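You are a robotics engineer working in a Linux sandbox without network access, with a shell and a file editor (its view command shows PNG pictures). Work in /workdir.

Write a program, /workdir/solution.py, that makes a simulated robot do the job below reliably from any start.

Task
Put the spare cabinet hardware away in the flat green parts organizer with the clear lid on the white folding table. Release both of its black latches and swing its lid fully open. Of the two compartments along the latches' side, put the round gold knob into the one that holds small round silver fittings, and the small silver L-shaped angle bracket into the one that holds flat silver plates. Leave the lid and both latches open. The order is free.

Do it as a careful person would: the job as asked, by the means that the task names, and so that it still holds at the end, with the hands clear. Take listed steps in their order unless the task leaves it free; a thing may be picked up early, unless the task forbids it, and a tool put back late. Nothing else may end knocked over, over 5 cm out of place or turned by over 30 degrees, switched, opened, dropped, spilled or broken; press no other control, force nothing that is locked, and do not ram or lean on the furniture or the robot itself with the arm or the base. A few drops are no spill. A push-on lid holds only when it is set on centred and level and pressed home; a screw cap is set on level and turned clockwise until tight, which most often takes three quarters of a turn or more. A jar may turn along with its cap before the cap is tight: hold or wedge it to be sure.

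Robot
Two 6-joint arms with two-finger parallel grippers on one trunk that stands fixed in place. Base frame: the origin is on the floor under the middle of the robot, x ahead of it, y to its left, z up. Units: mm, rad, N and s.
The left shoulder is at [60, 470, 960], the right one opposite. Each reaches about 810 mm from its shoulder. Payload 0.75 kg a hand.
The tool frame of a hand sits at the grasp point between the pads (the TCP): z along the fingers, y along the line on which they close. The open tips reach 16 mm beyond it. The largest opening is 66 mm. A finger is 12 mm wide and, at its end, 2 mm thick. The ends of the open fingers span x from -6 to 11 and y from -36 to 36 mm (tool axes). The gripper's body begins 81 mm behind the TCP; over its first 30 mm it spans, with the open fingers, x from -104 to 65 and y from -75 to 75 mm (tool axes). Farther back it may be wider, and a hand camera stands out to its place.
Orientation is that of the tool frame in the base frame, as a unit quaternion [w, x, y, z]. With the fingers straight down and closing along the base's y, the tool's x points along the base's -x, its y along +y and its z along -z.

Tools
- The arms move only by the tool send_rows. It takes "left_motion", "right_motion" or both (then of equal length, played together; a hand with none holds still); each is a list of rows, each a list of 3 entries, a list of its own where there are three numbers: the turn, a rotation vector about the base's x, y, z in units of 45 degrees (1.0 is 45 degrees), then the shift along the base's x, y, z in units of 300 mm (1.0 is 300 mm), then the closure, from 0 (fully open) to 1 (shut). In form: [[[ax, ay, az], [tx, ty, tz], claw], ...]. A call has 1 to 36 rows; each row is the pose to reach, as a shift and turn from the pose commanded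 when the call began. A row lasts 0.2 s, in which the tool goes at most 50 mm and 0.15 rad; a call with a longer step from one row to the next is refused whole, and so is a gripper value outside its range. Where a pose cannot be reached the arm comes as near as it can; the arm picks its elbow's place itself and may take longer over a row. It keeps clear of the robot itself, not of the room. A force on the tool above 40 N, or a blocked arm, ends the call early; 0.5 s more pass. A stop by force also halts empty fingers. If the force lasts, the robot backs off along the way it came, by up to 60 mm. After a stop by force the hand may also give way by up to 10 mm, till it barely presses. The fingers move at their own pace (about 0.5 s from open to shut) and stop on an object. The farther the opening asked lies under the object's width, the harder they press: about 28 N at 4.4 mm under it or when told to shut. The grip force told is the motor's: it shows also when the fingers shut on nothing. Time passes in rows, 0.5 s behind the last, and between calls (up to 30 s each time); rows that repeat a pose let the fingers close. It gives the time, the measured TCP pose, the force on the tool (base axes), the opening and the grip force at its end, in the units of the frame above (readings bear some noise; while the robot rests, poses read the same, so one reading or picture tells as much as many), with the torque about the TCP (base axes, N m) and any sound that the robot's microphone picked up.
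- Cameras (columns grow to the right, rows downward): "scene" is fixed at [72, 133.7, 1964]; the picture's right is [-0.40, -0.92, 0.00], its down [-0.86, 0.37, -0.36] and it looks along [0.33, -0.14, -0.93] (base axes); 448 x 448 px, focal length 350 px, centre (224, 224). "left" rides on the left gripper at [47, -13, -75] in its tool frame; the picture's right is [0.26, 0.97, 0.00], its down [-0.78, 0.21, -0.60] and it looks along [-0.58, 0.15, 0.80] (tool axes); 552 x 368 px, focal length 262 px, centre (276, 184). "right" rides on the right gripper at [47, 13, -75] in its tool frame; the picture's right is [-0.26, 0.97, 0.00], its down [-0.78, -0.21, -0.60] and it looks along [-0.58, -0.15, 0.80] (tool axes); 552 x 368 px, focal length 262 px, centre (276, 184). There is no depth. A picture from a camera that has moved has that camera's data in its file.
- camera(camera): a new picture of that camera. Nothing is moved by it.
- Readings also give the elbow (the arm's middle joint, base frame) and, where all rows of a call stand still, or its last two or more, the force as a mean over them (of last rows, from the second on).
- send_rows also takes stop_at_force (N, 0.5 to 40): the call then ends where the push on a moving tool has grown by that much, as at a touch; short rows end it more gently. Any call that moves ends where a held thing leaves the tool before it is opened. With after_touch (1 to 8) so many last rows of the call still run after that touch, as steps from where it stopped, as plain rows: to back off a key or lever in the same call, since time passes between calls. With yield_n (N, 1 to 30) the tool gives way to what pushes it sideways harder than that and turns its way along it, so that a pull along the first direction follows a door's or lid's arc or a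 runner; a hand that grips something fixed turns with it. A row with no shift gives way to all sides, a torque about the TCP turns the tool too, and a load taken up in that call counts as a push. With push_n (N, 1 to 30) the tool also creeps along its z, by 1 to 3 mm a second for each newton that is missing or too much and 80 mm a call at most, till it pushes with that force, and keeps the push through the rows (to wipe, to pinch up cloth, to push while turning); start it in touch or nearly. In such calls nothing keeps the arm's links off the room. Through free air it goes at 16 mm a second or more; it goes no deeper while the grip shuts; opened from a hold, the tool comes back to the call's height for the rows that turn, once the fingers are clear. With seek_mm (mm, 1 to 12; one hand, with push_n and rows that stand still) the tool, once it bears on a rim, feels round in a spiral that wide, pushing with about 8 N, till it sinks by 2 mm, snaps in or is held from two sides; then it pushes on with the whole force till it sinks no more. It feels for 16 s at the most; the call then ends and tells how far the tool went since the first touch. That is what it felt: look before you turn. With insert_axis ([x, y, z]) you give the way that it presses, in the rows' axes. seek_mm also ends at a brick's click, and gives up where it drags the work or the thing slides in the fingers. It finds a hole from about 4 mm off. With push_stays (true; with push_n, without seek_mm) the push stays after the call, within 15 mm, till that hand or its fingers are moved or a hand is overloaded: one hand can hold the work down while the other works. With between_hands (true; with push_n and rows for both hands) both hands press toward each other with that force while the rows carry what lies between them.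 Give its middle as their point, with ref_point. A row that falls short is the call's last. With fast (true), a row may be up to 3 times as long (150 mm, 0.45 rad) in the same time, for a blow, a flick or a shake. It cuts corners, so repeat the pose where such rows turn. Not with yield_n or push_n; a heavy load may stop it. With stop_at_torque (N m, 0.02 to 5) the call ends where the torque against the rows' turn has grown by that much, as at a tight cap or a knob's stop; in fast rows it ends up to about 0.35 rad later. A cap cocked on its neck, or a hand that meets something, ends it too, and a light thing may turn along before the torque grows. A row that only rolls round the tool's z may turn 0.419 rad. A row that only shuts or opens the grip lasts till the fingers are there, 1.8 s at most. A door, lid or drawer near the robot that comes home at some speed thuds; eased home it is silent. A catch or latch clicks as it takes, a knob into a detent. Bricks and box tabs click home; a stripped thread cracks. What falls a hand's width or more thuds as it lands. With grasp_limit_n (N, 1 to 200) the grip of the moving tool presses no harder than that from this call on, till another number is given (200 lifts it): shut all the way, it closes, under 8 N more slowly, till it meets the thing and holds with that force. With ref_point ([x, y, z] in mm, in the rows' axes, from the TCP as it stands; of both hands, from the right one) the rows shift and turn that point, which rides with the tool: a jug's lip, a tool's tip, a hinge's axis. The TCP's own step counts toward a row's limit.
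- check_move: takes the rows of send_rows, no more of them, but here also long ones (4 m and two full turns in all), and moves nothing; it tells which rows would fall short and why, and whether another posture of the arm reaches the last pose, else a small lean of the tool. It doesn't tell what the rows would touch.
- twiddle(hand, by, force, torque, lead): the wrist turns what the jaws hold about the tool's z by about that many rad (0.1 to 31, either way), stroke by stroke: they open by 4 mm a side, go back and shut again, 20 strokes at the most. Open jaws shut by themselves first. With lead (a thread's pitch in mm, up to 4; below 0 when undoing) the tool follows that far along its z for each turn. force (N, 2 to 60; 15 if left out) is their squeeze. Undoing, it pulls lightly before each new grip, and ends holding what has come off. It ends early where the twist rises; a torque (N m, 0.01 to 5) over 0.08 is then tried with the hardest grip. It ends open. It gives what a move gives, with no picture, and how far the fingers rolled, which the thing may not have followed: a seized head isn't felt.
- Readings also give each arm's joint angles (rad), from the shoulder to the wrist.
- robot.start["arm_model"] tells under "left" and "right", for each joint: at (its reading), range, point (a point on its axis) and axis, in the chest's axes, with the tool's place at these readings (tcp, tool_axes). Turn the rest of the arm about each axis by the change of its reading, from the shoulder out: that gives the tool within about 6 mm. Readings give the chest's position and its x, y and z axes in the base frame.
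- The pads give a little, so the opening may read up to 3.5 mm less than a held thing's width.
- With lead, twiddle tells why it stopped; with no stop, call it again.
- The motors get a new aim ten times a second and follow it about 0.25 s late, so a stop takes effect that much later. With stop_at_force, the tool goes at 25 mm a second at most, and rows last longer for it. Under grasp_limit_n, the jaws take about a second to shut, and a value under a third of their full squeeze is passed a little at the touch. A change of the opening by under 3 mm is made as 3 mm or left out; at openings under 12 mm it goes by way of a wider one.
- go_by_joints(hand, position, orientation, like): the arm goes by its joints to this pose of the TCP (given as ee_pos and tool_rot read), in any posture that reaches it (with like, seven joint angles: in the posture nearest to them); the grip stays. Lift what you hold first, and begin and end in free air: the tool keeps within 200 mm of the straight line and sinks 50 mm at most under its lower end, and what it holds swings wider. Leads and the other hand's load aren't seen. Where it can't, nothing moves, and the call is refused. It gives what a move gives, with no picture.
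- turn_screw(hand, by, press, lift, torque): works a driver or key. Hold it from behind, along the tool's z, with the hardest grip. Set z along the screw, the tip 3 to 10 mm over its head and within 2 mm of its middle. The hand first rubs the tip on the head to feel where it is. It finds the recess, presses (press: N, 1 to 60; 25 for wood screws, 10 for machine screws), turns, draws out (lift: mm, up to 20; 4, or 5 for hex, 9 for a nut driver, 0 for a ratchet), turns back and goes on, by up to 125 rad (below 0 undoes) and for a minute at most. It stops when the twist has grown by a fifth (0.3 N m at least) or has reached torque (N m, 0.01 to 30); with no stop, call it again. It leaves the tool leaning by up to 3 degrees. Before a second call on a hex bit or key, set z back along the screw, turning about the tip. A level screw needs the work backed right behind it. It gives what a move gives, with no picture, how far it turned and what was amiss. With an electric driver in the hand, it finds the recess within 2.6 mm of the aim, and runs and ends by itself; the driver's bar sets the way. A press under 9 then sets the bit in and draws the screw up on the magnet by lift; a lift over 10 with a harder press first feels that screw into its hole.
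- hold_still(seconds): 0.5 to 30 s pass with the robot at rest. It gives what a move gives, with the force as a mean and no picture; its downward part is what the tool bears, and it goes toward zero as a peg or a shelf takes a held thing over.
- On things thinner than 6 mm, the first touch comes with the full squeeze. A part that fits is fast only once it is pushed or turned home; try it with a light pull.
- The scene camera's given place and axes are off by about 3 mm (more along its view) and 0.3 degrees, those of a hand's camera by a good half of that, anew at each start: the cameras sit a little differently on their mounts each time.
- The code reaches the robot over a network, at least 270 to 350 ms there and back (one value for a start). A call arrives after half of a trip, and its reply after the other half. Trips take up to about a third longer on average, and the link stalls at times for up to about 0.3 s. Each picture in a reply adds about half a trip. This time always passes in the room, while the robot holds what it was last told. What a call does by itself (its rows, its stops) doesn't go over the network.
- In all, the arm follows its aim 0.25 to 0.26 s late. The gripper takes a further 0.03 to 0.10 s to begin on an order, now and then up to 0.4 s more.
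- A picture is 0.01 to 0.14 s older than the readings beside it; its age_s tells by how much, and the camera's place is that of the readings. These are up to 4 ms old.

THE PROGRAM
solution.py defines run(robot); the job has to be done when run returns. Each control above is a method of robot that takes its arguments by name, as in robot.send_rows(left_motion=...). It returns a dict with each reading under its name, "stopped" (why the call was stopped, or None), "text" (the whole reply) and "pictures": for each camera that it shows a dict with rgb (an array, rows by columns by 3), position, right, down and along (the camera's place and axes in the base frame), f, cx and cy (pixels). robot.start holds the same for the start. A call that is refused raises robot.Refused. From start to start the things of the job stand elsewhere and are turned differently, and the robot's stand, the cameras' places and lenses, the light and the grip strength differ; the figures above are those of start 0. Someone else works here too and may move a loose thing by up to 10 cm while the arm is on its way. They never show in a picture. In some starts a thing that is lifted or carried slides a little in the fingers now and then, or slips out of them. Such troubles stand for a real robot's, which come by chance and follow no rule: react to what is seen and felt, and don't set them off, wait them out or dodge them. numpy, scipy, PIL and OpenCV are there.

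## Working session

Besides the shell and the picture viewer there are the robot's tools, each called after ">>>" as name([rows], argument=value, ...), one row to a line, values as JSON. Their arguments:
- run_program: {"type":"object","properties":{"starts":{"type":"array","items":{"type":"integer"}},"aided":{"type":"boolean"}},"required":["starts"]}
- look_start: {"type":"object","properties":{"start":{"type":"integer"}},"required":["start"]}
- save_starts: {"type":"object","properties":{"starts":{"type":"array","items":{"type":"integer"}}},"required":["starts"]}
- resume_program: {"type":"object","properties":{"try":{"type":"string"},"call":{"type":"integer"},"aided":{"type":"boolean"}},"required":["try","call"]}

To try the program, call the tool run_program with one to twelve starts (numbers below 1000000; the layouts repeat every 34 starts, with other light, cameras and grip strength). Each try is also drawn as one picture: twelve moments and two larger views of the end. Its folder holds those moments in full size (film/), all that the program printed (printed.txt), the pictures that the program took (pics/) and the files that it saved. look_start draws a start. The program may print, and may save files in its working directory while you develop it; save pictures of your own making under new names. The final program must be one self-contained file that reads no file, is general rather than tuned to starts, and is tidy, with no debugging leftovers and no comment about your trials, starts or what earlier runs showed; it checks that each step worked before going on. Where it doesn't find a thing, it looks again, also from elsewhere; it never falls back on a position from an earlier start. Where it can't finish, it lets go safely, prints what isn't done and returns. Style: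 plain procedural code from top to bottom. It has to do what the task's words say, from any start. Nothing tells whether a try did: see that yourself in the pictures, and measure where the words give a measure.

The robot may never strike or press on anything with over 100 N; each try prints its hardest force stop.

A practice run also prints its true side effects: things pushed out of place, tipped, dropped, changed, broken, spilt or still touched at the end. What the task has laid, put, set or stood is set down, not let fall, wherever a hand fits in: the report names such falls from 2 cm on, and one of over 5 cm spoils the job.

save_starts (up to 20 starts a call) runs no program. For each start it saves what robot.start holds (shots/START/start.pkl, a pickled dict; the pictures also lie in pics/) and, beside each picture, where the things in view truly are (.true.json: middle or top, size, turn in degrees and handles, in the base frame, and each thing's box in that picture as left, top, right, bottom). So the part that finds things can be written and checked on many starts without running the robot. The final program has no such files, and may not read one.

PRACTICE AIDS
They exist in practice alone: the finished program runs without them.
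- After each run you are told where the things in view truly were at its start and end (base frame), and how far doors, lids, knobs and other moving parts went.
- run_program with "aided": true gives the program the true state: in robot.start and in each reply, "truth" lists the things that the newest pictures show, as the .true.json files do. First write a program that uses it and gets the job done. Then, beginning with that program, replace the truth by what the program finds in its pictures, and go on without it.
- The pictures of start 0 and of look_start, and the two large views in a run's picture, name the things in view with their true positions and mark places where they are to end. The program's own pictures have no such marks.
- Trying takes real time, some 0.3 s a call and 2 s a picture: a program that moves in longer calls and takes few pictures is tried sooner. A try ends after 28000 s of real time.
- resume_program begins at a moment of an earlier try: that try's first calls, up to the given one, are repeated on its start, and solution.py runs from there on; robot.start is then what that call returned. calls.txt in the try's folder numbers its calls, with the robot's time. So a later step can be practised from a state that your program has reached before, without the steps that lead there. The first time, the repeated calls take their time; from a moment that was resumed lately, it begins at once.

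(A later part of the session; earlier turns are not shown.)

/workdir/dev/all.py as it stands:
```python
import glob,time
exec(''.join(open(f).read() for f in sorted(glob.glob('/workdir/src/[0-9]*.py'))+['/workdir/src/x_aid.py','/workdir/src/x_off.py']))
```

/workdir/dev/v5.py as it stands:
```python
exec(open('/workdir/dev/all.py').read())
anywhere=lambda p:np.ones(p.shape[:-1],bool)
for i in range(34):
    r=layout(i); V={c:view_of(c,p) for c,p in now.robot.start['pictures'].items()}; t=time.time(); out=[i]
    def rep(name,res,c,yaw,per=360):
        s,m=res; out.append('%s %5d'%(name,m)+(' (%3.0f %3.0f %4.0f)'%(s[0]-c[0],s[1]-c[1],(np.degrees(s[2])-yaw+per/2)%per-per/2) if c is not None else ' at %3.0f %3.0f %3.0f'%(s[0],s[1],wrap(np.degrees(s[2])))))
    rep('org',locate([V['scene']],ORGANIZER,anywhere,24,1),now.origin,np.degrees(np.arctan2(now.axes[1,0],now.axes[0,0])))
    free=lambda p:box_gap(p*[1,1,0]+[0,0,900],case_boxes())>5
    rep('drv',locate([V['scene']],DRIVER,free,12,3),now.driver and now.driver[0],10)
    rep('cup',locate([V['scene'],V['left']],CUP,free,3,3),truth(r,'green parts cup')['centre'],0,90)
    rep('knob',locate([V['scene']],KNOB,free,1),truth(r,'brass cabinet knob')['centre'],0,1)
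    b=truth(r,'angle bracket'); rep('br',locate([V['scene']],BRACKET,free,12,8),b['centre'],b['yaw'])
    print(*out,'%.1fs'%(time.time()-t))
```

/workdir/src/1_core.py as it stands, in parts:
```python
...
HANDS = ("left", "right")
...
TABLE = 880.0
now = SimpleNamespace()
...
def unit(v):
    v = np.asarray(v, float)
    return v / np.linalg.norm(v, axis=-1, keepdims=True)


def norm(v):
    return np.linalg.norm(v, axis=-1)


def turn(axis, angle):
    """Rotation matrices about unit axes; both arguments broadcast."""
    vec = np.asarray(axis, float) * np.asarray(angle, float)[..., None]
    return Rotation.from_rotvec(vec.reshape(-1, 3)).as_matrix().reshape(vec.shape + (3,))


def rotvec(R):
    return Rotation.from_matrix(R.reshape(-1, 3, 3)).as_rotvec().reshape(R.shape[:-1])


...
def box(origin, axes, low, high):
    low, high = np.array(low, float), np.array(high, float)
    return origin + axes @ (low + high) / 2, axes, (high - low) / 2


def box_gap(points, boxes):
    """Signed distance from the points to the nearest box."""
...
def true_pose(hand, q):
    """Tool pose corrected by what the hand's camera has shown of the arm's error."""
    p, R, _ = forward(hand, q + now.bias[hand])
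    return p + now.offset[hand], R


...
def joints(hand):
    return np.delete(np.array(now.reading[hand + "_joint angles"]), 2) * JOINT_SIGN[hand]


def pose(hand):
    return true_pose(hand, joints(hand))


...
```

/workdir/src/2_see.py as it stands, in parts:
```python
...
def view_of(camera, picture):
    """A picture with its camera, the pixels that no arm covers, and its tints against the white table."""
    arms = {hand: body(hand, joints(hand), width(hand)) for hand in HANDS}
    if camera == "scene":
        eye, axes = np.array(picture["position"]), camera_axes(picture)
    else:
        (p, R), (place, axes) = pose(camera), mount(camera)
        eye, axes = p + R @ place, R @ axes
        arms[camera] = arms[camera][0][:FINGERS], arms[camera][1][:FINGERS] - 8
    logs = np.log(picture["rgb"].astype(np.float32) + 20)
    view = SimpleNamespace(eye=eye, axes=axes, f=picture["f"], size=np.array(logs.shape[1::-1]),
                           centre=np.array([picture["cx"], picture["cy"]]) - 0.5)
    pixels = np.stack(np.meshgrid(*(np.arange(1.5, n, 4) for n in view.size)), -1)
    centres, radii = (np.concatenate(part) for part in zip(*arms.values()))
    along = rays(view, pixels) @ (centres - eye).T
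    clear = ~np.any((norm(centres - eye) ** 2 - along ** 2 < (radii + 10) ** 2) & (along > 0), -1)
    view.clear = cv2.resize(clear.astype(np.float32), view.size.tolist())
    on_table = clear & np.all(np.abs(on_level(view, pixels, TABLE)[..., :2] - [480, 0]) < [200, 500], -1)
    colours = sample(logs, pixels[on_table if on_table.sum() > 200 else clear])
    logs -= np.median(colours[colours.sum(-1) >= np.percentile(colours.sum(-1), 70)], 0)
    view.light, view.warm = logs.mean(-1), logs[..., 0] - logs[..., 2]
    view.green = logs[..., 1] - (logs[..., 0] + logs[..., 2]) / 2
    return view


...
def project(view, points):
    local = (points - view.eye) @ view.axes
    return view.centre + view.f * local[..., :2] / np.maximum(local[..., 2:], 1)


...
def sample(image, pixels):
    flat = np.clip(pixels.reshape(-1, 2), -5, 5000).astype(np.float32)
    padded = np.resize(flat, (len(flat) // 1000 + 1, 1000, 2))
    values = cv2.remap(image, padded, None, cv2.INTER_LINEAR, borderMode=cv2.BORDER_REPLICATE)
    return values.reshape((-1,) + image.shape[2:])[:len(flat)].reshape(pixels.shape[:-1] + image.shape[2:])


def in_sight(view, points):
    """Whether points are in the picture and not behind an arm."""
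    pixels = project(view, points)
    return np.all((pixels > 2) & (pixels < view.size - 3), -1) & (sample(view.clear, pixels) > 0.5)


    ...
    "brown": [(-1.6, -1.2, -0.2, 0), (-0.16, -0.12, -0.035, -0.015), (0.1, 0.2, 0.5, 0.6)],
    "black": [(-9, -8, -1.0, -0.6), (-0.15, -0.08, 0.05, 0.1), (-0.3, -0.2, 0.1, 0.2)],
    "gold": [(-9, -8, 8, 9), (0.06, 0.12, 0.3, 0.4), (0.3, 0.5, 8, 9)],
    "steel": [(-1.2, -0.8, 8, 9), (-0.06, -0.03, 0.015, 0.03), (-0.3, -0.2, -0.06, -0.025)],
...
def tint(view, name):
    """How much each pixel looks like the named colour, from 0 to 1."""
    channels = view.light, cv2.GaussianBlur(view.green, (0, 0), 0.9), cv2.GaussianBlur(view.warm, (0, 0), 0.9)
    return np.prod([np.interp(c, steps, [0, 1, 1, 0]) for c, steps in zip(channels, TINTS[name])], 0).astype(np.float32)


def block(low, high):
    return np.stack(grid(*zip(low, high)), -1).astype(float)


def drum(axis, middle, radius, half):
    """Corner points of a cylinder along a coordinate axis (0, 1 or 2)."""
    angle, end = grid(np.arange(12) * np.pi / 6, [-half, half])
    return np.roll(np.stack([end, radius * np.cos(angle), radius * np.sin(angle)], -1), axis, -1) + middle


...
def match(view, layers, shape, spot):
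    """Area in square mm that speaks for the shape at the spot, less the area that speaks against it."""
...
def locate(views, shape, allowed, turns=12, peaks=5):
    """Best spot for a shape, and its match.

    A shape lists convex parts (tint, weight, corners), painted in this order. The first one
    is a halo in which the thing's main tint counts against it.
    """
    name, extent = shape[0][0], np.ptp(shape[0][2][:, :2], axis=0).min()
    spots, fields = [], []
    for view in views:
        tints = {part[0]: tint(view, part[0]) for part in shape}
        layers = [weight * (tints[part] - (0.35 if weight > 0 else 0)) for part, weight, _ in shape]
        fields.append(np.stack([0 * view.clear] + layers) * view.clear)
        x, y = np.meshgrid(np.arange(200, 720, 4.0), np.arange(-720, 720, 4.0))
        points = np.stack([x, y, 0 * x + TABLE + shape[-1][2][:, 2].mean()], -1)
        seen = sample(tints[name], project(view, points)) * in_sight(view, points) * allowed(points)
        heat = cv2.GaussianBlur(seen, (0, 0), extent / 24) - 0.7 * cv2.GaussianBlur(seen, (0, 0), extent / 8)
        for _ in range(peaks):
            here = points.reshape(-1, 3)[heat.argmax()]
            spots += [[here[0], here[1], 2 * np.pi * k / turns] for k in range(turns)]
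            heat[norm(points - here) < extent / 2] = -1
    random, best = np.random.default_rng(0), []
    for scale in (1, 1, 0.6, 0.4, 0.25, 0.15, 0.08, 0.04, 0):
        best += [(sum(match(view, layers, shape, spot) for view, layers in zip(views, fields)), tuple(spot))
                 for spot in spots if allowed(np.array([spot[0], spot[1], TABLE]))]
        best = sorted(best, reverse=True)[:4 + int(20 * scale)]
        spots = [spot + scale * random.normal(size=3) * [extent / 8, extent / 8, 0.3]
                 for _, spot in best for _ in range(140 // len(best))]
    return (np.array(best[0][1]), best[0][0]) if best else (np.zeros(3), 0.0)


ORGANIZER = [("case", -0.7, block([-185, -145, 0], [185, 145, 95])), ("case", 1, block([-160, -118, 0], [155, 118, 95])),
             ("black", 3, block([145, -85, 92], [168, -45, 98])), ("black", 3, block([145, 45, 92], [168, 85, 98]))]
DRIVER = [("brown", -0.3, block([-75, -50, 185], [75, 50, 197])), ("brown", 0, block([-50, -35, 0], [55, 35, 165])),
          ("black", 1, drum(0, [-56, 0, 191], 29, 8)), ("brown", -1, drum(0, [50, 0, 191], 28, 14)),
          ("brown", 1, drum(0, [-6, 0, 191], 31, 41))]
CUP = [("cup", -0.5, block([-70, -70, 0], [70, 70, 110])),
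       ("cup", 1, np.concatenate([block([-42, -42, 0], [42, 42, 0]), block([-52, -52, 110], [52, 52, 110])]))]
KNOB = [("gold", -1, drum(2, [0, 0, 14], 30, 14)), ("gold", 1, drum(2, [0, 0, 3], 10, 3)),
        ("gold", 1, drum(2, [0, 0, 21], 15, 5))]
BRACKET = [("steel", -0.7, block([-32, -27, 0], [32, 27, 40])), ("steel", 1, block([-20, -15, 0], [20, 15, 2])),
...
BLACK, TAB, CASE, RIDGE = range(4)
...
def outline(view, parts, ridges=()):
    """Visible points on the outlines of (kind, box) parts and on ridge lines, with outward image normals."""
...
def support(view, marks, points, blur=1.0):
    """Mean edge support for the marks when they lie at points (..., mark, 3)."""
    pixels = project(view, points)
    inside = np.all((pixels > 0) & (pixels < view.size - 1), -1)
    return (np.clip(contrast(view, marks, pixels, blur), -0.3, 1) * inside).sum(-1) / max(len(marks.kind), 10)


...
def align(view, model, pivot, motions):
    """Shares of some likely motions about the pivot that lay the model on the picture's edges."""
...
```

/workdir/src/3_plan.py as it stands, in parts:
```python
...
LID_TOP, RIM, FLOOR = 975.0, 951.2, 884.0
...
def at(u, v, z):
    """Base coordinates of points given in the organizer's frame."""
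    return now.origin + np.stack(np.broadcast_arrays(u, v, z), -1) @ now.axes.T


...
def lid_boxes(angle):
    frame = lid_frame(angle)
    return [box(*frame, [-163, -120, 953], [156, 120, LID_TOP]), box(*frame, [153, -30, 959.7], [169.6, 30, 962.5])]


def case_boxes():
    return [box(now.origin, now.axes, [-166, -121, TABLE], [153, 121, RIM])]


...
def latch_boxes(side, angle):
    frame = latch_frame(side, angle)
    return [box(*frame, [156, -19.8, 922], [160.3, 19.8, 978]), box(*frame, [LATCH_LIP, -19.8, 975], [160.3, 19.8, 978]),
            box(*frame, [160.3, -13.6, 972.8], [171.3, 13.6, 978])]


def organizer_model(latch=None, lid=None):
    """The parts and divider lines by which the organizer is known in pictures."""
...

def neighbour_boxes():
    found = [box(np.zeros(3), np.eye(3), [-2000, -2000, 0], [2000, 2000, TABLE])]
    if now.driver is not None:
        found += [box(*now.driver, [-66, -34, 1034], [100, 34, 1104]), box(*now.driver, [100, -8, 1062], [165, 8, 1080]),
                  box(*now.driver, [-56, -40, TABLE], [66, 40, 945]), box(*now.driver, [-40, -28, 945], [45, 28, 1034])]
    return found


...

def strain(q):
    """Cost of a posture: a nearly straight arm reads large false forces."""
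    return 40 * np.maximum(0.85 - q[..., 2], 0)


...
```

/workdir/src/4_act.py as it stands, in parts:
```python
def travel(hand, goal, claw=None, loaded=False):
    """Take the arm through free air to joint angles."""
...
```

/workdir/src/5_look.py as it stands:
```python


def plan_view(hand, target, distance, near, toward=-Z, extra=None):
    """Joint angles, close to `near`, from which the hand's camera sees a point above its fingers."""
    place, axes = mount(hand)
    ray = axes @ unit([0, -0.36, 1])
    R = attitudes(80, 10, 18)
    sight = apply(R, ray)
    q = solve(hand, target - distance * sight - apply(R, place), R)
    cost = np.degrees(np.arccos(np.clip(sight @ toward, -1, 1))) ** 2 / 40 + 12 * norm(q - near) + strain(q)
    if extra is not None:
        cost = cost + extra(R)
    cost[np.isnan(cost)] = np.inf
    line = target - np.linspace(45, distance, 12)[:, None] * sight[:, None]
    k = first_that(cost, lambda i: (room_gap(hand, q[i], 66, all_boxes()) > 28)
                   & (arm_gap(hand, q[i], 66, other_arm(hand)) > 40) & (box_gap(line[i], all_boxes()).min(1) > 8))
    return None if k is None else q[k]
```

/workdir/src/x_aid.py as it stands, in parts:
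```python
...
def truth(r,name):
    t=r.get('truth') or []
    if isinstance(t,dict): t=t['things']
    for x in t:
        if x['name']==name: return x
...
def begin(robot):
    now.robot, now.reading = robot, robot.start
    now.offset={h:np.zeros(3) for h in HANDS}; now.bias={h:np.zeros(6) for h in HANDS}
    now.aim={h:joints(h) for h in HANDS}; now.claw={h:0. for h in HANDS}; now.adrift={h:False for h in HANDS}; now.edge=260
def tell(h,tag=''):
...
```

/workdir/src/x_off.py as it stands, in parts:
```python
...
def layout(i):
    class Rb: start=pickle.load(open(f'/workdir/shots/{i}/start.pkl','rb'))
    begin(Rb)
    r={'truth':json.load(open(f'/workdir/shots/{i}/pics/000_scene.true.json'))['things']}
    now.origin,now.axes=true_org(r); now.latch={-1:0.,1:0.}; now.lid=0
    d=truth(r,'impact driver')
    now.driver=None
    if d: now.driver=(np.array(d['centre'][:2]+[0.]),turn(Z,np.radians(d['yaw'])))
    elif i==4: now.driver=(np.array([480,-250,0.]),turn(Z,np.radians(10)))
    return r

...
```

View /workdir/dev/m.png

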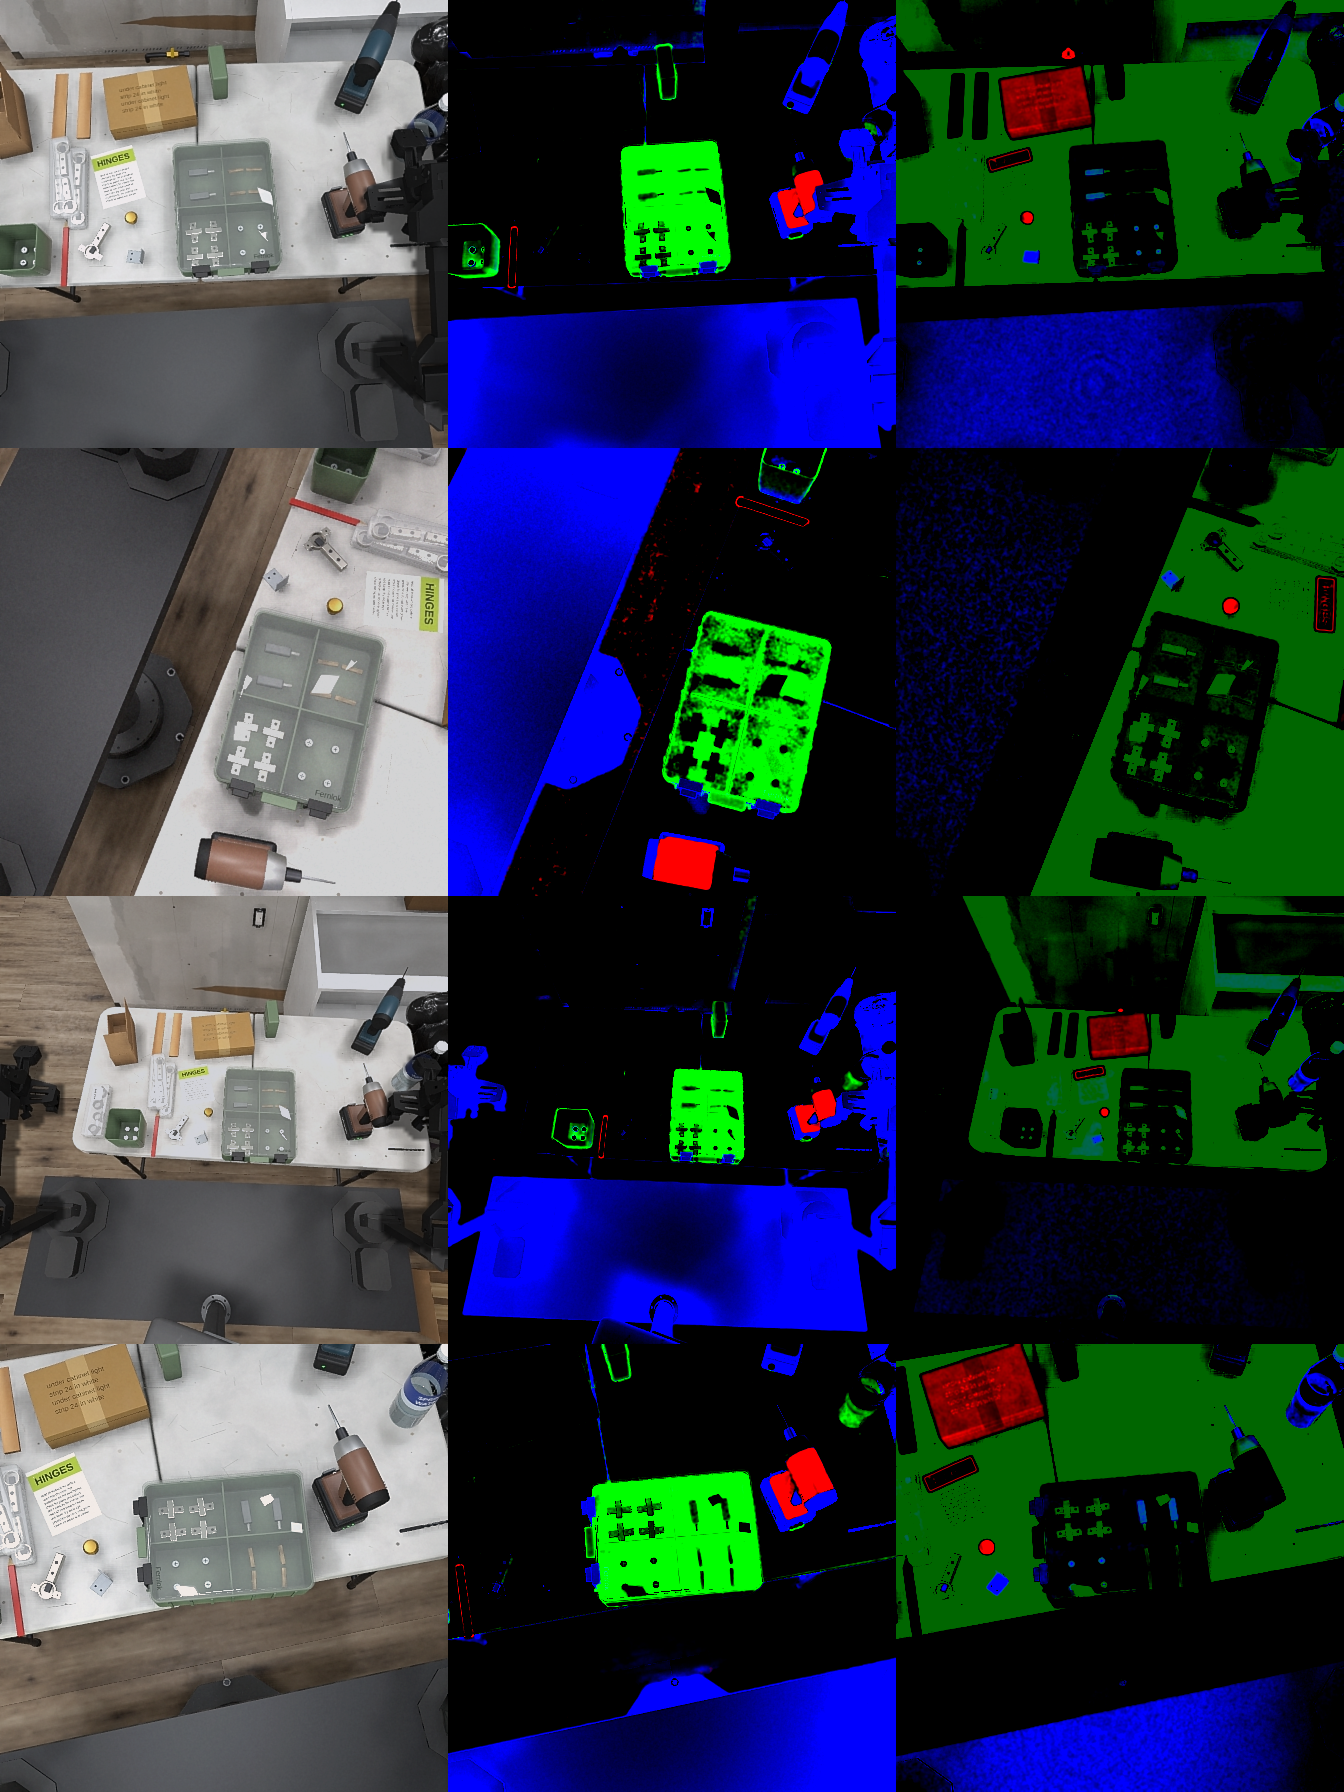

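```bash
cd /workdir; python - <<'E'
s=open('src/2_see.py').read()
s=s.replace("""    colours = sample(logs, pixels[on_table if on_table.sum() > 200 else clear])
    logs -= np.median(colours[colours.sum(-1) >= np.percentile(colours.sum(-1), 70)], 0)
""","""    colours = sample(logs, pixels[on_table if on_table.sum() > 200 else clear])
    level, unclipped = np.percentile(colours.mean(-1), 85), colours[colours.max(-1) < np.log(270)]
    white = np.median(unclipped[unclipped.mean(-1) >= min(level - 0.17, np.percentile(unclipped.mean(-1), 95))], 0)
    logs -= white - white.mean() + level
    logs[picture["rgb"].min(-1) > 249] = 0
""")
a=s.index("    random, best = np.random.default_rng(0), []"); b=s.index("ORGANIZER = [")
s=s[:a]+'''
    def value(spot):
        if not allowed(np.array([spot[0], spot[1], TABLE])):
            return -1e6
        return sum(match(view, layers, shape, spot) for view, layers in zip(views, fields))

    found = [(value(spot), spot) for spot in np.array(spots)]
    for keep, scale in ((48, 1), (16, 0.5), (8, 0.25), (4, 0.1), (2, 0.04)):
        found = sorted(found, key=lambda pair: -pair[0])[:keep]
        steps = scale * np.vstack([np.eye(3), -np.eye(3)]) * [extent / 7, extent / 7, 0.3]
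        for step in np.tile(steps, (3, 1)):
            found = [max(pair, (value(pair[1] + step), pair[1] + step), key=lambda pair: pair[0]) for pair in found]
    return max(found, key=lambda pair: pair[0])[::-1]


'''+s[b:]
s=s.replace('"black": [(-9, -8, -1.0, -0.6)','"black": [(-9, -8, -0.8, -0.55)')
s=s.replace('''("brown", 0, block([-50, -35, 0], [55, 35, 165])),
''','''("black", 0.5, block([-50, -37, 0], [60, 37, 40])),
          ("brown", 0.5, block([-42, -30, 45], [52, 30, 56])), ("brown", 0, block([-25, -17, 56], [30, 17, 165])),
''')
open('src/2_see.py','w').write(s)
s=open('dev/v5.py').read()
s=s.replace("BRACKET,free,12,8","BRACKET,lambda p:free(p)&(p[...,0]>235)&(np.minimum(norm(p[...,:2]-[60,470]),norm(p[...,:2]-[60,-470]))<700)&(norm(p[...,:2]-now.origin[:2])<520),12,8")
open('dev/v5.py','w').write(s)
E
python dev/v5.py
```

```text
0 org 38677 (  3 -13 -180) drv  4819 (  7  -8   -0) cup 14008 ( -1  -5    0) knob   307 ( -1  -4   -0) br   643 (  0  -4    0) 1.1s
1 org 39531 (  2 -11 -178) drv  4757 ( 10  -6   -4) cup  8572 ( -2  -8    1) knob   450 (  3   1   -0) br   688 (  4   1    3) 1.3s
2 org 38345 ( -1 -20 -179) drv  5135 (  3 -10   -2) cup 11359 (  5 -22    4) knob   343 (  5  -4   -0) br   625 (  5  -4   -1) 1.2s
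3 org 41099 ( -9   1 -180) drv  5558 ( -3  -3   -1) cup 15691 ( -7   1   -1) knob   210 ( -2   3   -0) br   459 (  1   5 -174) 1.1s
4 org 39791 (  0  -6    1) drv  4153 (-48  44   -1) cup 11486 (  4  -9   -9) knob   367 ( -0  -3    0) br   866 ( -1  -4    1) 1.3s
5 org 37781 ( -2  -5  180) drv  4976 (  1  -5   -1) cup 10357 (-29 -17   -0) knob   257 (  1  -1    0) br   457 (  0  -2    0) 1.2s
6 org 35413 (  3   2  180) drv  3946 at 380 -148  10 cup  9637 (  6 -10  -19) knob   294 ( -7   3   -0) br   791 ( -6   1   -0) 1.3s
7 org 37108 ( -5   1    0) drv  2233 ( -2   0   -2) cup 15407 (  2  -4    0) knob   312 ( -3   4    0) br   823 ( -2   5   -3) 1.3s
8 org 36867 ( -4   3   -0) drv  4489 ( -4   4    1) cup 15496 (  1   2   -2) knob   394 ( -5   6    0) br   870 ( -4   5    1) 1.2s
9 org 35788 (  7   6    1) drv  4616 (  4  -3   -1) cup  9333 (  6   5    0) knob   208 (  5   5    0) br   506 (  5   5   -2) 1.2s
10 org 45225 (  2   0    1) drv  4725 (  4  -5   -2) cup 19458 (  2  -7   -3) knob    86 (  2  -1    0) br   478 (  1  -1    3) 1.3s
11 org 34694 ( -5   6  178) drv  3812 (  7   2    0) cup 17758 ( -3  -4    0) knob   228 ( -2   5   -0) br   424 ( -2   5    0) 1.2s
12 org 37112 (  2  -1  179) drv  4448 at 384 -51   9 cup 17569 (  0  -3    1) knob   162 ( -6   0    0) br   543 ( -4  -0   -0) 1.1s
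13 org 43274 (  2   3    1) drv  5111 ( 11   1   -3) cup 16349 ( 10   0    4) knob   374 (  5   6    0) br   476 (  6   4   -0) 1.1s
14 org 45340 ( -3   5   -0) drv  4217 ( -7   2   -1) cup 15023 ( -2  17    0) knob   330 ( -4   5    0) br   627 ( 15  -6  148) 1.1s
15 org 36191 (  6   1 -180) drv  4464 (  6   1   -6) cup 19057 ( -0  -2    3) knob   184 (  1   5    0) br   809 ( -1   3    2) 1.1s
16 org 39526 ( -4 -11 -180) drv  5082 (  2  -4    0) cup 10589 ( -5  -8   -6) knob   367 ( -1  -1    0) br   538 ( -2  -2    3) 1.3s
17 org 39404 ( -6  -2  180) drv  4489 (  6   1   -6) cup 10663 (-12  -3    1) knob   115 (-10   1    0) br   287 ( -2   4   -7) 1.1s
18 org 35303 (  6   5 -179) drv  4418 at 437 -96   7 cup  6830 ( -7 -29   14) knob   127 ( -1   3   -0) br   770 ( -1   3    3) 1.1s
19 org 36597 ( -2  -2   -0) drv  3999 (  6  -4   -4) cup 11225 (  2   7   -1) knob   412 ( -3  -4    0) br   798 ( -3  -2   -4) 1.1s
20 org 37759 ( 14   3  180) drv  3203 ( 13  -2    0) cup 21265 (  7  -4   -1) knob   258 (  9   2    0) br   565 (  9   3    0) 1.2s
21 org 37943 ( -7   5    0) drv  4991 ( -1   1   -2) cup  7092 ( -1  13    2) knob   488 ( -6   5   -0) br   798 ( -6   4    1) 1.2s
22 org 36494 ( -5  -6    1) drv  4238 ( -2  -4    0) cup 14239 ( -6  18    4) knob   366 ( -5  -4    0) br   661 ( -3  -3    1) 1.3s
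23 org 37811 (  7   1  177) drv  2327 (  3 -14    3) cup 13342 (  0  12   26) knob   204 ( -5  -2    0) br   567 (  0  -4    1) 1.2s
24 org 35768 ( -4   8    1) drv  4481 ( -4  11    0) cup 12937 ( -2 -16   -3) knob   329 ( -4  12   -0) br   438 ( -5  13    9) 1.3s
25 org 36468 (  9   4  179) drv  4852 (  8  -3   -2) cup 18648 (  1  -6   -5) knob   199 (  3   4    0) br   365 (  3   5   -7) 1.1s
26 org 41120 (  4   1    0) drv  4894 (  3   1   -1) cup 15254 ( -7  13    4) knob   353 (  4   5   -0) br   546 (  4   4    0) 1.3s
27 org 36779 (  2   6    0) drv  4964 (  4   1   -0) cup  4815 ( 36  14    3) knob   459 (  4   6    0) br   805 (  4   6    1) 1.2s
28 org 35479 ( -5   2    0) drv  4273 ( -0   6    0) cup 15098 ( -3   3   -9) knob   335 ( -5   7   -0) br   561 ( -3   6    4) 1.3s
29 org 39868 (  3 -11  180) drv  4705 (  4 -10    0) cup  8815 (  7   4   -1) knob   373 (  3  -1   -0) br   631 (  3  -3    1) 1.2s
30 org 36937 ( -5 -12 -180) drv  4799 ( -2  -4    0) cup 10578 (  8   2    0) knob   347 ( -3  -6   -0) br   690 ( -2  -5    0) 1.3s
31 org 37614 (  2   1   -0) drv  4536 (  5  -1   -1) cup  7247 ( -8 -22    0) knob   379 (  1   1   -0) br   679 (  3  -0   -1) 1.2s
32 org 38366 (  0  -3 -179) drv  4911 (  6   2   -3) cup  8487 ( 10   5    0) knob   487 (  4   4   -0) br   632 (  6   4    0) 1.2s
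33 org 36690 ( 11  -3 -179) drv  4399 (  7  -6   -4) cup 16461 ( -4   4   -6) knob   183 ( -4  -3   -0) br   420 ( -3  -4   -2) 1.1s
```

```bash
cd /workdir; python - <<'E'
s=open('src/2_see.py').read()
a=s.index("ORGANIZER = ["); b=s.index("DRIVER = [")
s=s[:a]+'''ORGANIZER = [("case", -0.7, block([-185, -145, 0], [185, 145, 95])), ("case", 1, block([-158, -118, 0], [158, 118, 95]))]
'''+s[b:]
s=s.replace('''KNOB = [("gold", -1, drum(2, [0, 0, 14], 30, 14)), ("gold", 1, drum(2, [0, 0, 3], 10, 3)),
        ("gold", 1, drum(2, [0, 0, 21], 15, 5))]''','''KNOB = [("gold", -1, drum(2, [0, 0, 14], 32, 14)), ("gold", -0.2, drum(2, [0, 0, 14], 20, 14)),
        ("gold", 1, drum(2, [0, 0, 3], 10, 3)), ("gold", 1, drum(2, [0, 0, 21], 15, 5))]''')
s=s.replace('"gold": [(-9, -8, 8, 9), (0.06, 0.12, 0.3, 0.4), (0.3, 0.5, 8, 9)]','"gold": [(-9, -8, 8, 9), (0.05, 0.1, 0.3, 0.4), (0.15, 0.4, 8, 9)]')
open('src/2_see.py','w').write(s)
s=open('src/3_plan.py').read()
a=s.index("def neighbour_boxes"); b=s.index("def strain")
s=s[:a]+'''def frame_of(spot):
    return np.array([spot[0], spot[1], 0]), turn(Z, spot[2])


def neighbour_boxes(litter=0):
    """The table, with a layer of small things as thick as `litter`, and the tall things on it."""
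    found = [box(np.zeros(3), np.eye(3), [now.edge - 10, -2000, TABLE - 200], [2000, 2000, TABLE + litter])]
    if now.driver is not None:
        frame = frame_of(now.driver)
        found += [box(*frame, [-67, -33, 1036], [92, 33, 1103]), box(*frame, [92, -6, 1064], [144, 6, 1078]),
                  box(*frame, [-54, -40, TABLE], [64, 40, 940]), box(*frame, [-32, -22, 940], [36, 22, 1036])]
    if now.cup is not None:
        found.append(box(*frame_of(now.cup), [-64, -64, TABLE], [64, 64, 992]))
    return found


def organizer_boxes():
    return case_boxes() + latch_boxes(-1, now.latch[-1]) + latch_boxes(1, now.latch[1]) + lid_boxes(now.lid)


def all_boxes():
    return neighbour_boxes() + organizer_boxes()


'''+s[b:]
open('src/3_plan.py','w').write(s)
E
cat >> src/5_look.py <<'E'


def park(hand):
    """Take the arm out of the scene camera's way."""
    goal = np.array([0.5 if hand == "left" else -0.5, -0.5, 1.6, 0, 1.9, 0])
    if norm(joints(hand) - goal) > 0.15:
        travel(hand, goal)


def shift_organizer(x, y, yaw):
    now.origin, now.axes = now.origin + [x, y, 0], turn(Z, yaw) @ now.axes


def organizer_motions(pivot):
    return np.array([[0, 0, 0, *X], [0, 0, 0, *Y], [*Z, *np.cross(Z, pivot - now.origin)]])


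def sight_from_above(view, doubt, model=None):
    """Correct the organizer's pose, known to `doubt` mm, by a scene picture. Returns the edge support."""
    spread, pivot = doubt * np.array([1, 1, 0.005]), at(0, 0, RIM)
    motions = np.vstack([spread[:, None] * organizer_motions(pivot), [0, 0, 0, *(4 * unit(pivot - view.eye))]])
    shares, quality = align(view, model or organizer_model(), pivot, motions)
    if quality > 0.3:
        shift_organizer(*(shares[:3] * spread))
    return quality


def sight(hand, doubt, model=None):
    """Correct the arm's error, and the organizer's pose, by the hand's camera. Returns the view, or None."""
    picture = now.robot.camera(camera=hand)["pictures"][hand]
    (p, R), (shifted, turned) = pose(hand), true_pose(hand, joints(hand) + 1e-4 * np.eye(6))
    arm = np.array([.004, .004, .004, .012, .012, .012, 1.5, 1.5, 1.5])
    if not now.calibrated[hand]:
        arm = np.array([.01, .01, .01, .04, .04, .04, 6, 6, 4])
    spread = np.concatenate([arm, doubt * np.array([1, 1, 0.005])])
    motions = np.vstack([np.hstack([rotvec(turned @ R.T), shifted - p]) / -1e-4, -np.eye(6)[3:], organizer_motions(p)])
    shares, quality = align(view_of(hand, picture), model or organizer_model(), p, spread[:, None] * motions)
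    note('sight', hand, quality, shares)
    if quality < 0.42:
        return None
    change = shares * spread
    now.bias[hand], now.offset[hand] = now.bias[hand] + change[:6], now.offset[hand] + change[6:9]
    now.calibrated[hand] = True
    shift_organizer(*change[9:])
    return view_of(hand, picture)


def best_angle(view, angles, parts_at):
    """The angle at which a moving part's outline fits the picture best, and that edge support."""
    marks = [outline(view, parts_at(angle)) for angle in angles]
    values = [support(view, mark, mark.points) if len(mark.kind) > 8 else -1 for mark in marks]
    return angles[np.argmax(values)], max(values)


def latch_angle(view, side):
    lid = [(CASE, shape) for shape in case_boxes() + lid_boxes(now.lid)[:1]]
    angles, values = np.arange(0, 61, 3.0), []
    for angle in angles:
        marks = outline(view, [(BLACK, shape) for shape in latch_boxes(side, angle)] + lid)
        marks = SimpleNamespace(**{name: value[marks.kind == BLACK] for name, value in vars(marks).items()})
        values.append(support(view, marks, marks.points) if len(marks.kind) > 8 else -1)
    return angles[np.argmax(values)], max(values)


def off_organizer(points):
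    return box_gap(points * [1, 1, 0] + [0, 0, 900], case_boxes()) > 5


def find_organizer(view):
    """Find the shut organizer anywhere in a scene picture."""
    spot, area = locate([view], ORGANIZER, lambda points: points[..., 0] > 0, 12, 1)
    fits = []
    for flip in (0, np.pi):
        now.origin, now.axes = frame_of(spot + [0, 0, flip])
        fits.append((sight_from_above(view, 10), now.origin, now.axes))
    quality, now.origin, now.axes = max(fits, key=lambda fit: fit[0])
    note('organizer', area, [f[0] for f in fits])
    return area > 15000 and quality > 0.3


def survey(view, beside):
    """Find the table's near edge and the tall things on it."""
    x, y = np.meshgrid(np.arange(150, 450, 2.0), np.arange(-400, 400, 5.0))
    points = np.stack([x, y, 0 * x + TABLE], -1)
    seen = in_sight(view, points)
    white = (sample(tint(view, "white"), project(view, points)) * seen).sum(0) / (seen.sum(0) + 1)
    now.edge = x[0, np.argmax(white > 0.5 * np.median(white[-40:]))]
    spot, area = locate([view], DRIVER, off_organizer, 12, 3)
    now.driver = spot if area > 1000 else None
    spot, area = locate([view, beside], CUP, off_organizer, 3, 3)
    now.cup = spot if area > 2500 else None
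E
python - <<'E'
s=open('/workdir/src/5_look.py').read()
a=s.index("def best_angle"); b=s.index("def latch_angle")
s=s[:a]+s[b:]
open('/workdir/src/5_look.py','w').write(s)
s=open('/workdir/src/x_aid.py').read()
s=s.replace("now.edge=260","now.edge=260; now.calibrated={h:False for h in HANDS}; now.latch={-1:0.,1:0.}; now.lid=0.; now.cup=now.driver=None")
s+='''def note(*a): print('   ',*[('%.2f'%x if isinstance(x,(float,np.floating)) else np.round(x,2).tolist() if isinstance(x,list) else x) for x in a])
'''
open('/workdir/src/x_aid.py','w').write(s)
s=open('/workdir/src/x_off.py').read()
s=s.replace("if d: now.driver=(np.array(d['centre'][:2]+[0.]),turn(Z,np.radians(d['yaw'])))","if d: now.driver=np.array(d['centre'][:2]+[np.radians(d['yaw'])])")
s=s.replace("elif i==4: now.driver=(np.array([480,-250,0.]),turn(Z,np.radians(10)))","else: now.driver=np.array({4:[430,-200],6:[380,-150],12:[380,-50],18:[430,-100]}[i]+[.1745])\n    now.cup=np.array(truth(r,'green parts cup')['centre'][:2]+[0.]); now.edge=now.cup[0]-76")
open('/workdir/src/x_off.py','w').write(s)
E
cat > dev/v7.py <<'E'
exec(open('/workdir/dev/all.py').read())
note=lambda *a:out.append(np.round(a[-1],2).tolist())
for i in range(34):
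    r=layout(i); o,A,cup=now.origin,now.axes,now.cup; V={c:view_of(c,p) for c,p in now.robot.start['pictures'].items()}; t=time.time(); out=[i]
    ok=find_organizer(V['scene']); survey(V['scene'],V['left'])
    k=locate([V['scene']],KNOB,off_organizer,1)
    print(*out,ok,now.origin-o,'%.1f'%np.degrees(rotvec(now.axes@A.T)[2]),'edge-cup',now.edge-cup[0],[latch_angle(V['scene'],s)[0].item() for s in(-1,1)],'knob %d'%k[1],k[0][:2]-truth(r,'brass cabinet knob')['centre'][:2],'%.1fs'%(time.time()-t))
E
python dev/v7.py
```

```text
0 [0.8899999856948853, 0.3700000047683716] True [-0.4 -4.8  0. ] 0.1 edge-cup -82.0 [0.0, 0.0] knob 402 [-0.4 -4. ] 1.3s
1 [0.949999988079071, 0.38999998569488525] True [ 4.2 -0.5  0. ] 0.7 edge-cup -84.0 [0.0, 0.0] knob 496 [2.6 1.1] 1.5s
2 [0.8999999761581421, 0.3700000047683716] True [ 2.5 -5.5  0. ] 0.0 edge-cup -76.0 [0.0, 0.0] knob 404 [ 5. -4.] 1.4s
3 [0.7099999785423279, 0.23999999463558197] True [-7.6  6.6  0. ] -0.9 edge-cup -74.0 [3.0, 9.0] knob 394 [-2.3  2. ] 1.3s
4 [0.23999999463558197, 0.7699999809265137] True [ 1.7 -4.7  0. ] 0.1 edge-cup -80.0 [3.0, 0.0] knob 423 [-1.  -3.9] 1.4s
5 [0.8100000023841858, 0.27000001072883606] True [ 0.9 -1.6  0. ] 0.1 edge-cup -80.0 [0.0, 3.0] knob 386 [ 0.7 -1.1] 1.4s
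6 [0.33000001311302185, 0.7699999809265137] True [-4.5  4.3  0. ] 0.7 edge-cup -88.0 [3.0, 0.0] knob 416 [-6.7  1.9] 1.5s
7 [0.38999998569488525, 0.8399999737739563] True [-2.5  4.2  0. ] -0.3 edge-cup -80.0 [3.0, 0.0] knob 379 [-2.9  4. ] 1.4s
8 [0.3400000035762787, 0.7699999809265137] True [-6.3  4.3  0. ] 0.2 edge-cup -84.0 [0.0, 0.0] knob 461 [-5.  6.] 1.4s
9 [0.8600000143051147, 0.30000001192092896] True [3.3 2.3 0. ] -0.2 edge-cup -74.0 [0.0, 3.0] knob 357 [4.3 3. ] 1.4s
10 [0.2800000011920929, 0.8100000023841858] True [ 5.  -2.1  0. ] 0.1 edge-cup -68.0 [0.0, 0.0] knob 262 [ 2.4 -1. ] 1.5s
11 [0.41999998688697815, 0.8700000047683716] True [1.4 2.2 0. ] -0.4 edge-cup -86.0 [3.0, 0.0] knob 380 [0.7 2.6] 1.4s
12 [0.23000000417232513, 0.75] True [-1.5  0.   0. ] 0.0 edge-cup -90.0 [0.0, 3.0] knob 294 [-5.   0.3] 1.4s
13 [0.4099999964237213, 0.9300000071525574] True [6.6 4.4 0. ] -0.1 edge-cup -80.0 [0.0, 0.0] knob 441 [5.  5.1] 1.4s
14 [0.8899999856948853, 0.3700000047683716] True [-6.   2.9  0. ] -0.6 edge-cup -84.0 [0.0, 0.0] knob 463 [-3.3  4.3] 1.3s
15 [0.9200000166893005, 0.3100000023841858] True [-0.   2.4  0. ] -0.1 edge-cup -90.0 [3.0, 6.0] knob 321 [1.6 2. ] 1.3s
16 [0.949999988079071, 0.36000001430511475] True [-1.3 -3.5  0. ] 0.3 edge-cup -84.0 [0.0, 0.0] knob 429 [-1.  -2.3] 1.5s
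17 [0.9399999976158142, 0.3100000023841858] True [-2.5  1.8  0. ] 0.6 edge-cup -92.0 [0.0, 0.0] knob 226 [-5.6  1. ] 1.3s
18 [0.8399999737739563, 0.25999999046325684] True [1.3 3.2 0. ] 0.2 edge-cup -88.0 [3.0, 3.0] knob 379 [-3.   2.6] 1.3s
19 [0.8999999761581421, 0.3100000023841858] True [-1.3 -3.6  0. ] 0.2 edge-cup -94.0 [0.0, 0.0] knob 499 [-1.7 -2.7] 1.3s
20 [0.3400000035762787, 0.8700000047683716] True [10.2  1.1  0. ] -0.5 edge-cup -72.0 [3.0, 3.0] knob 384 [10.5  4.2] 1.4s
21 [0.8899999856948853, 0.28999999165534973] True [-5.1  3.   0. ] 0.7 edge-cup -84.0 [0.0, 0.0] knob 538 [-5.9  4.4] 1.4s
22 [0.3199999928474426, 0.7200000286102295] True [-3.  -2.8  0. ] -0.1 edge-cup -82.0 [15.0, 0.0] knob 427 [-4.  -1.8] 1.4s
23 [0.7900000214576721, 0.38999998569488525] True [-0.3 -4.2  0. ] -0.6 edge-cup -82.0 [3.0, 0.0] knob 290 [-2.6 -2. ] 1.3s
24 [0.20000000298023224, 0.7300000190734863] True [-2.5 11.   0. ] -0.1 edge-cup -84.0 [3.0, 0.0] knob 425 [-4.  12.1] 1.5s
25 [0.8299999833106995, 0.30000001192092896] True [3.8 0.8 0. ] -0.5 edge-cup -80.0 [0.0, 3.0] knob 331 [3.  4.4] 1.3s
26 [0.3100000023841858, 0.8500000238418579] True [3.  2.3 0. ] 0.4 edge-cup -78.0 [0.0, 0.0] knob 421 [4. 5.] 1.5s
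27 [0.8999999761581421, 0.25] True [2.7 3.5 0. ] 0.1 edge-cup -80.0 [0.0, 3.0] knob 517 [4.1 5.4] 1.4s
28 [0.7200000286102295, 0.3199999928474426] True [-4.4  5.7  0. ] -0.3 edge-cup -84.0 [3.0, 0.0] knob 418 [-4.1  7. ] 1.5s
29 [0.8299999833106995, 0.25999999046325684] True [ 1.5 -3.7  0. ] -0.8 edge-cup -82.0 [3.0, 0.0] knob 434 [ 2.7 -0.7] 1.3s
30 [0.9300000071525574, 0.3499999940395355] True [-4.2 -5.3  0. ] -0.7 edge-cup -92.0 [0.0, 0.0] knob 398 [-3.  -5.1] 1.6s
31 [0.949999988079071, 0.36000001430511475] True [ 2.1 -0.4  0. ] -0.1 edge-cup -76.0 [0.0, 0.0] knob 459 [1.7 1.1] 1.4s
32 [0.3499999940395355, 0.8299999833106995] True [3.1 4.6 0. ] 0.4 edge-cup -78.0 [0.0, 0.0] knob 519 [4.5 4.4] 1.4s
33 [0.8700000047683716, 0.3199999928474426] True [-0.6 -4.3  0. ] 0.3 edge-cup -86.0 [0.0, 0.0] knob 270 [-2.7 -2.9] 1.3s
```

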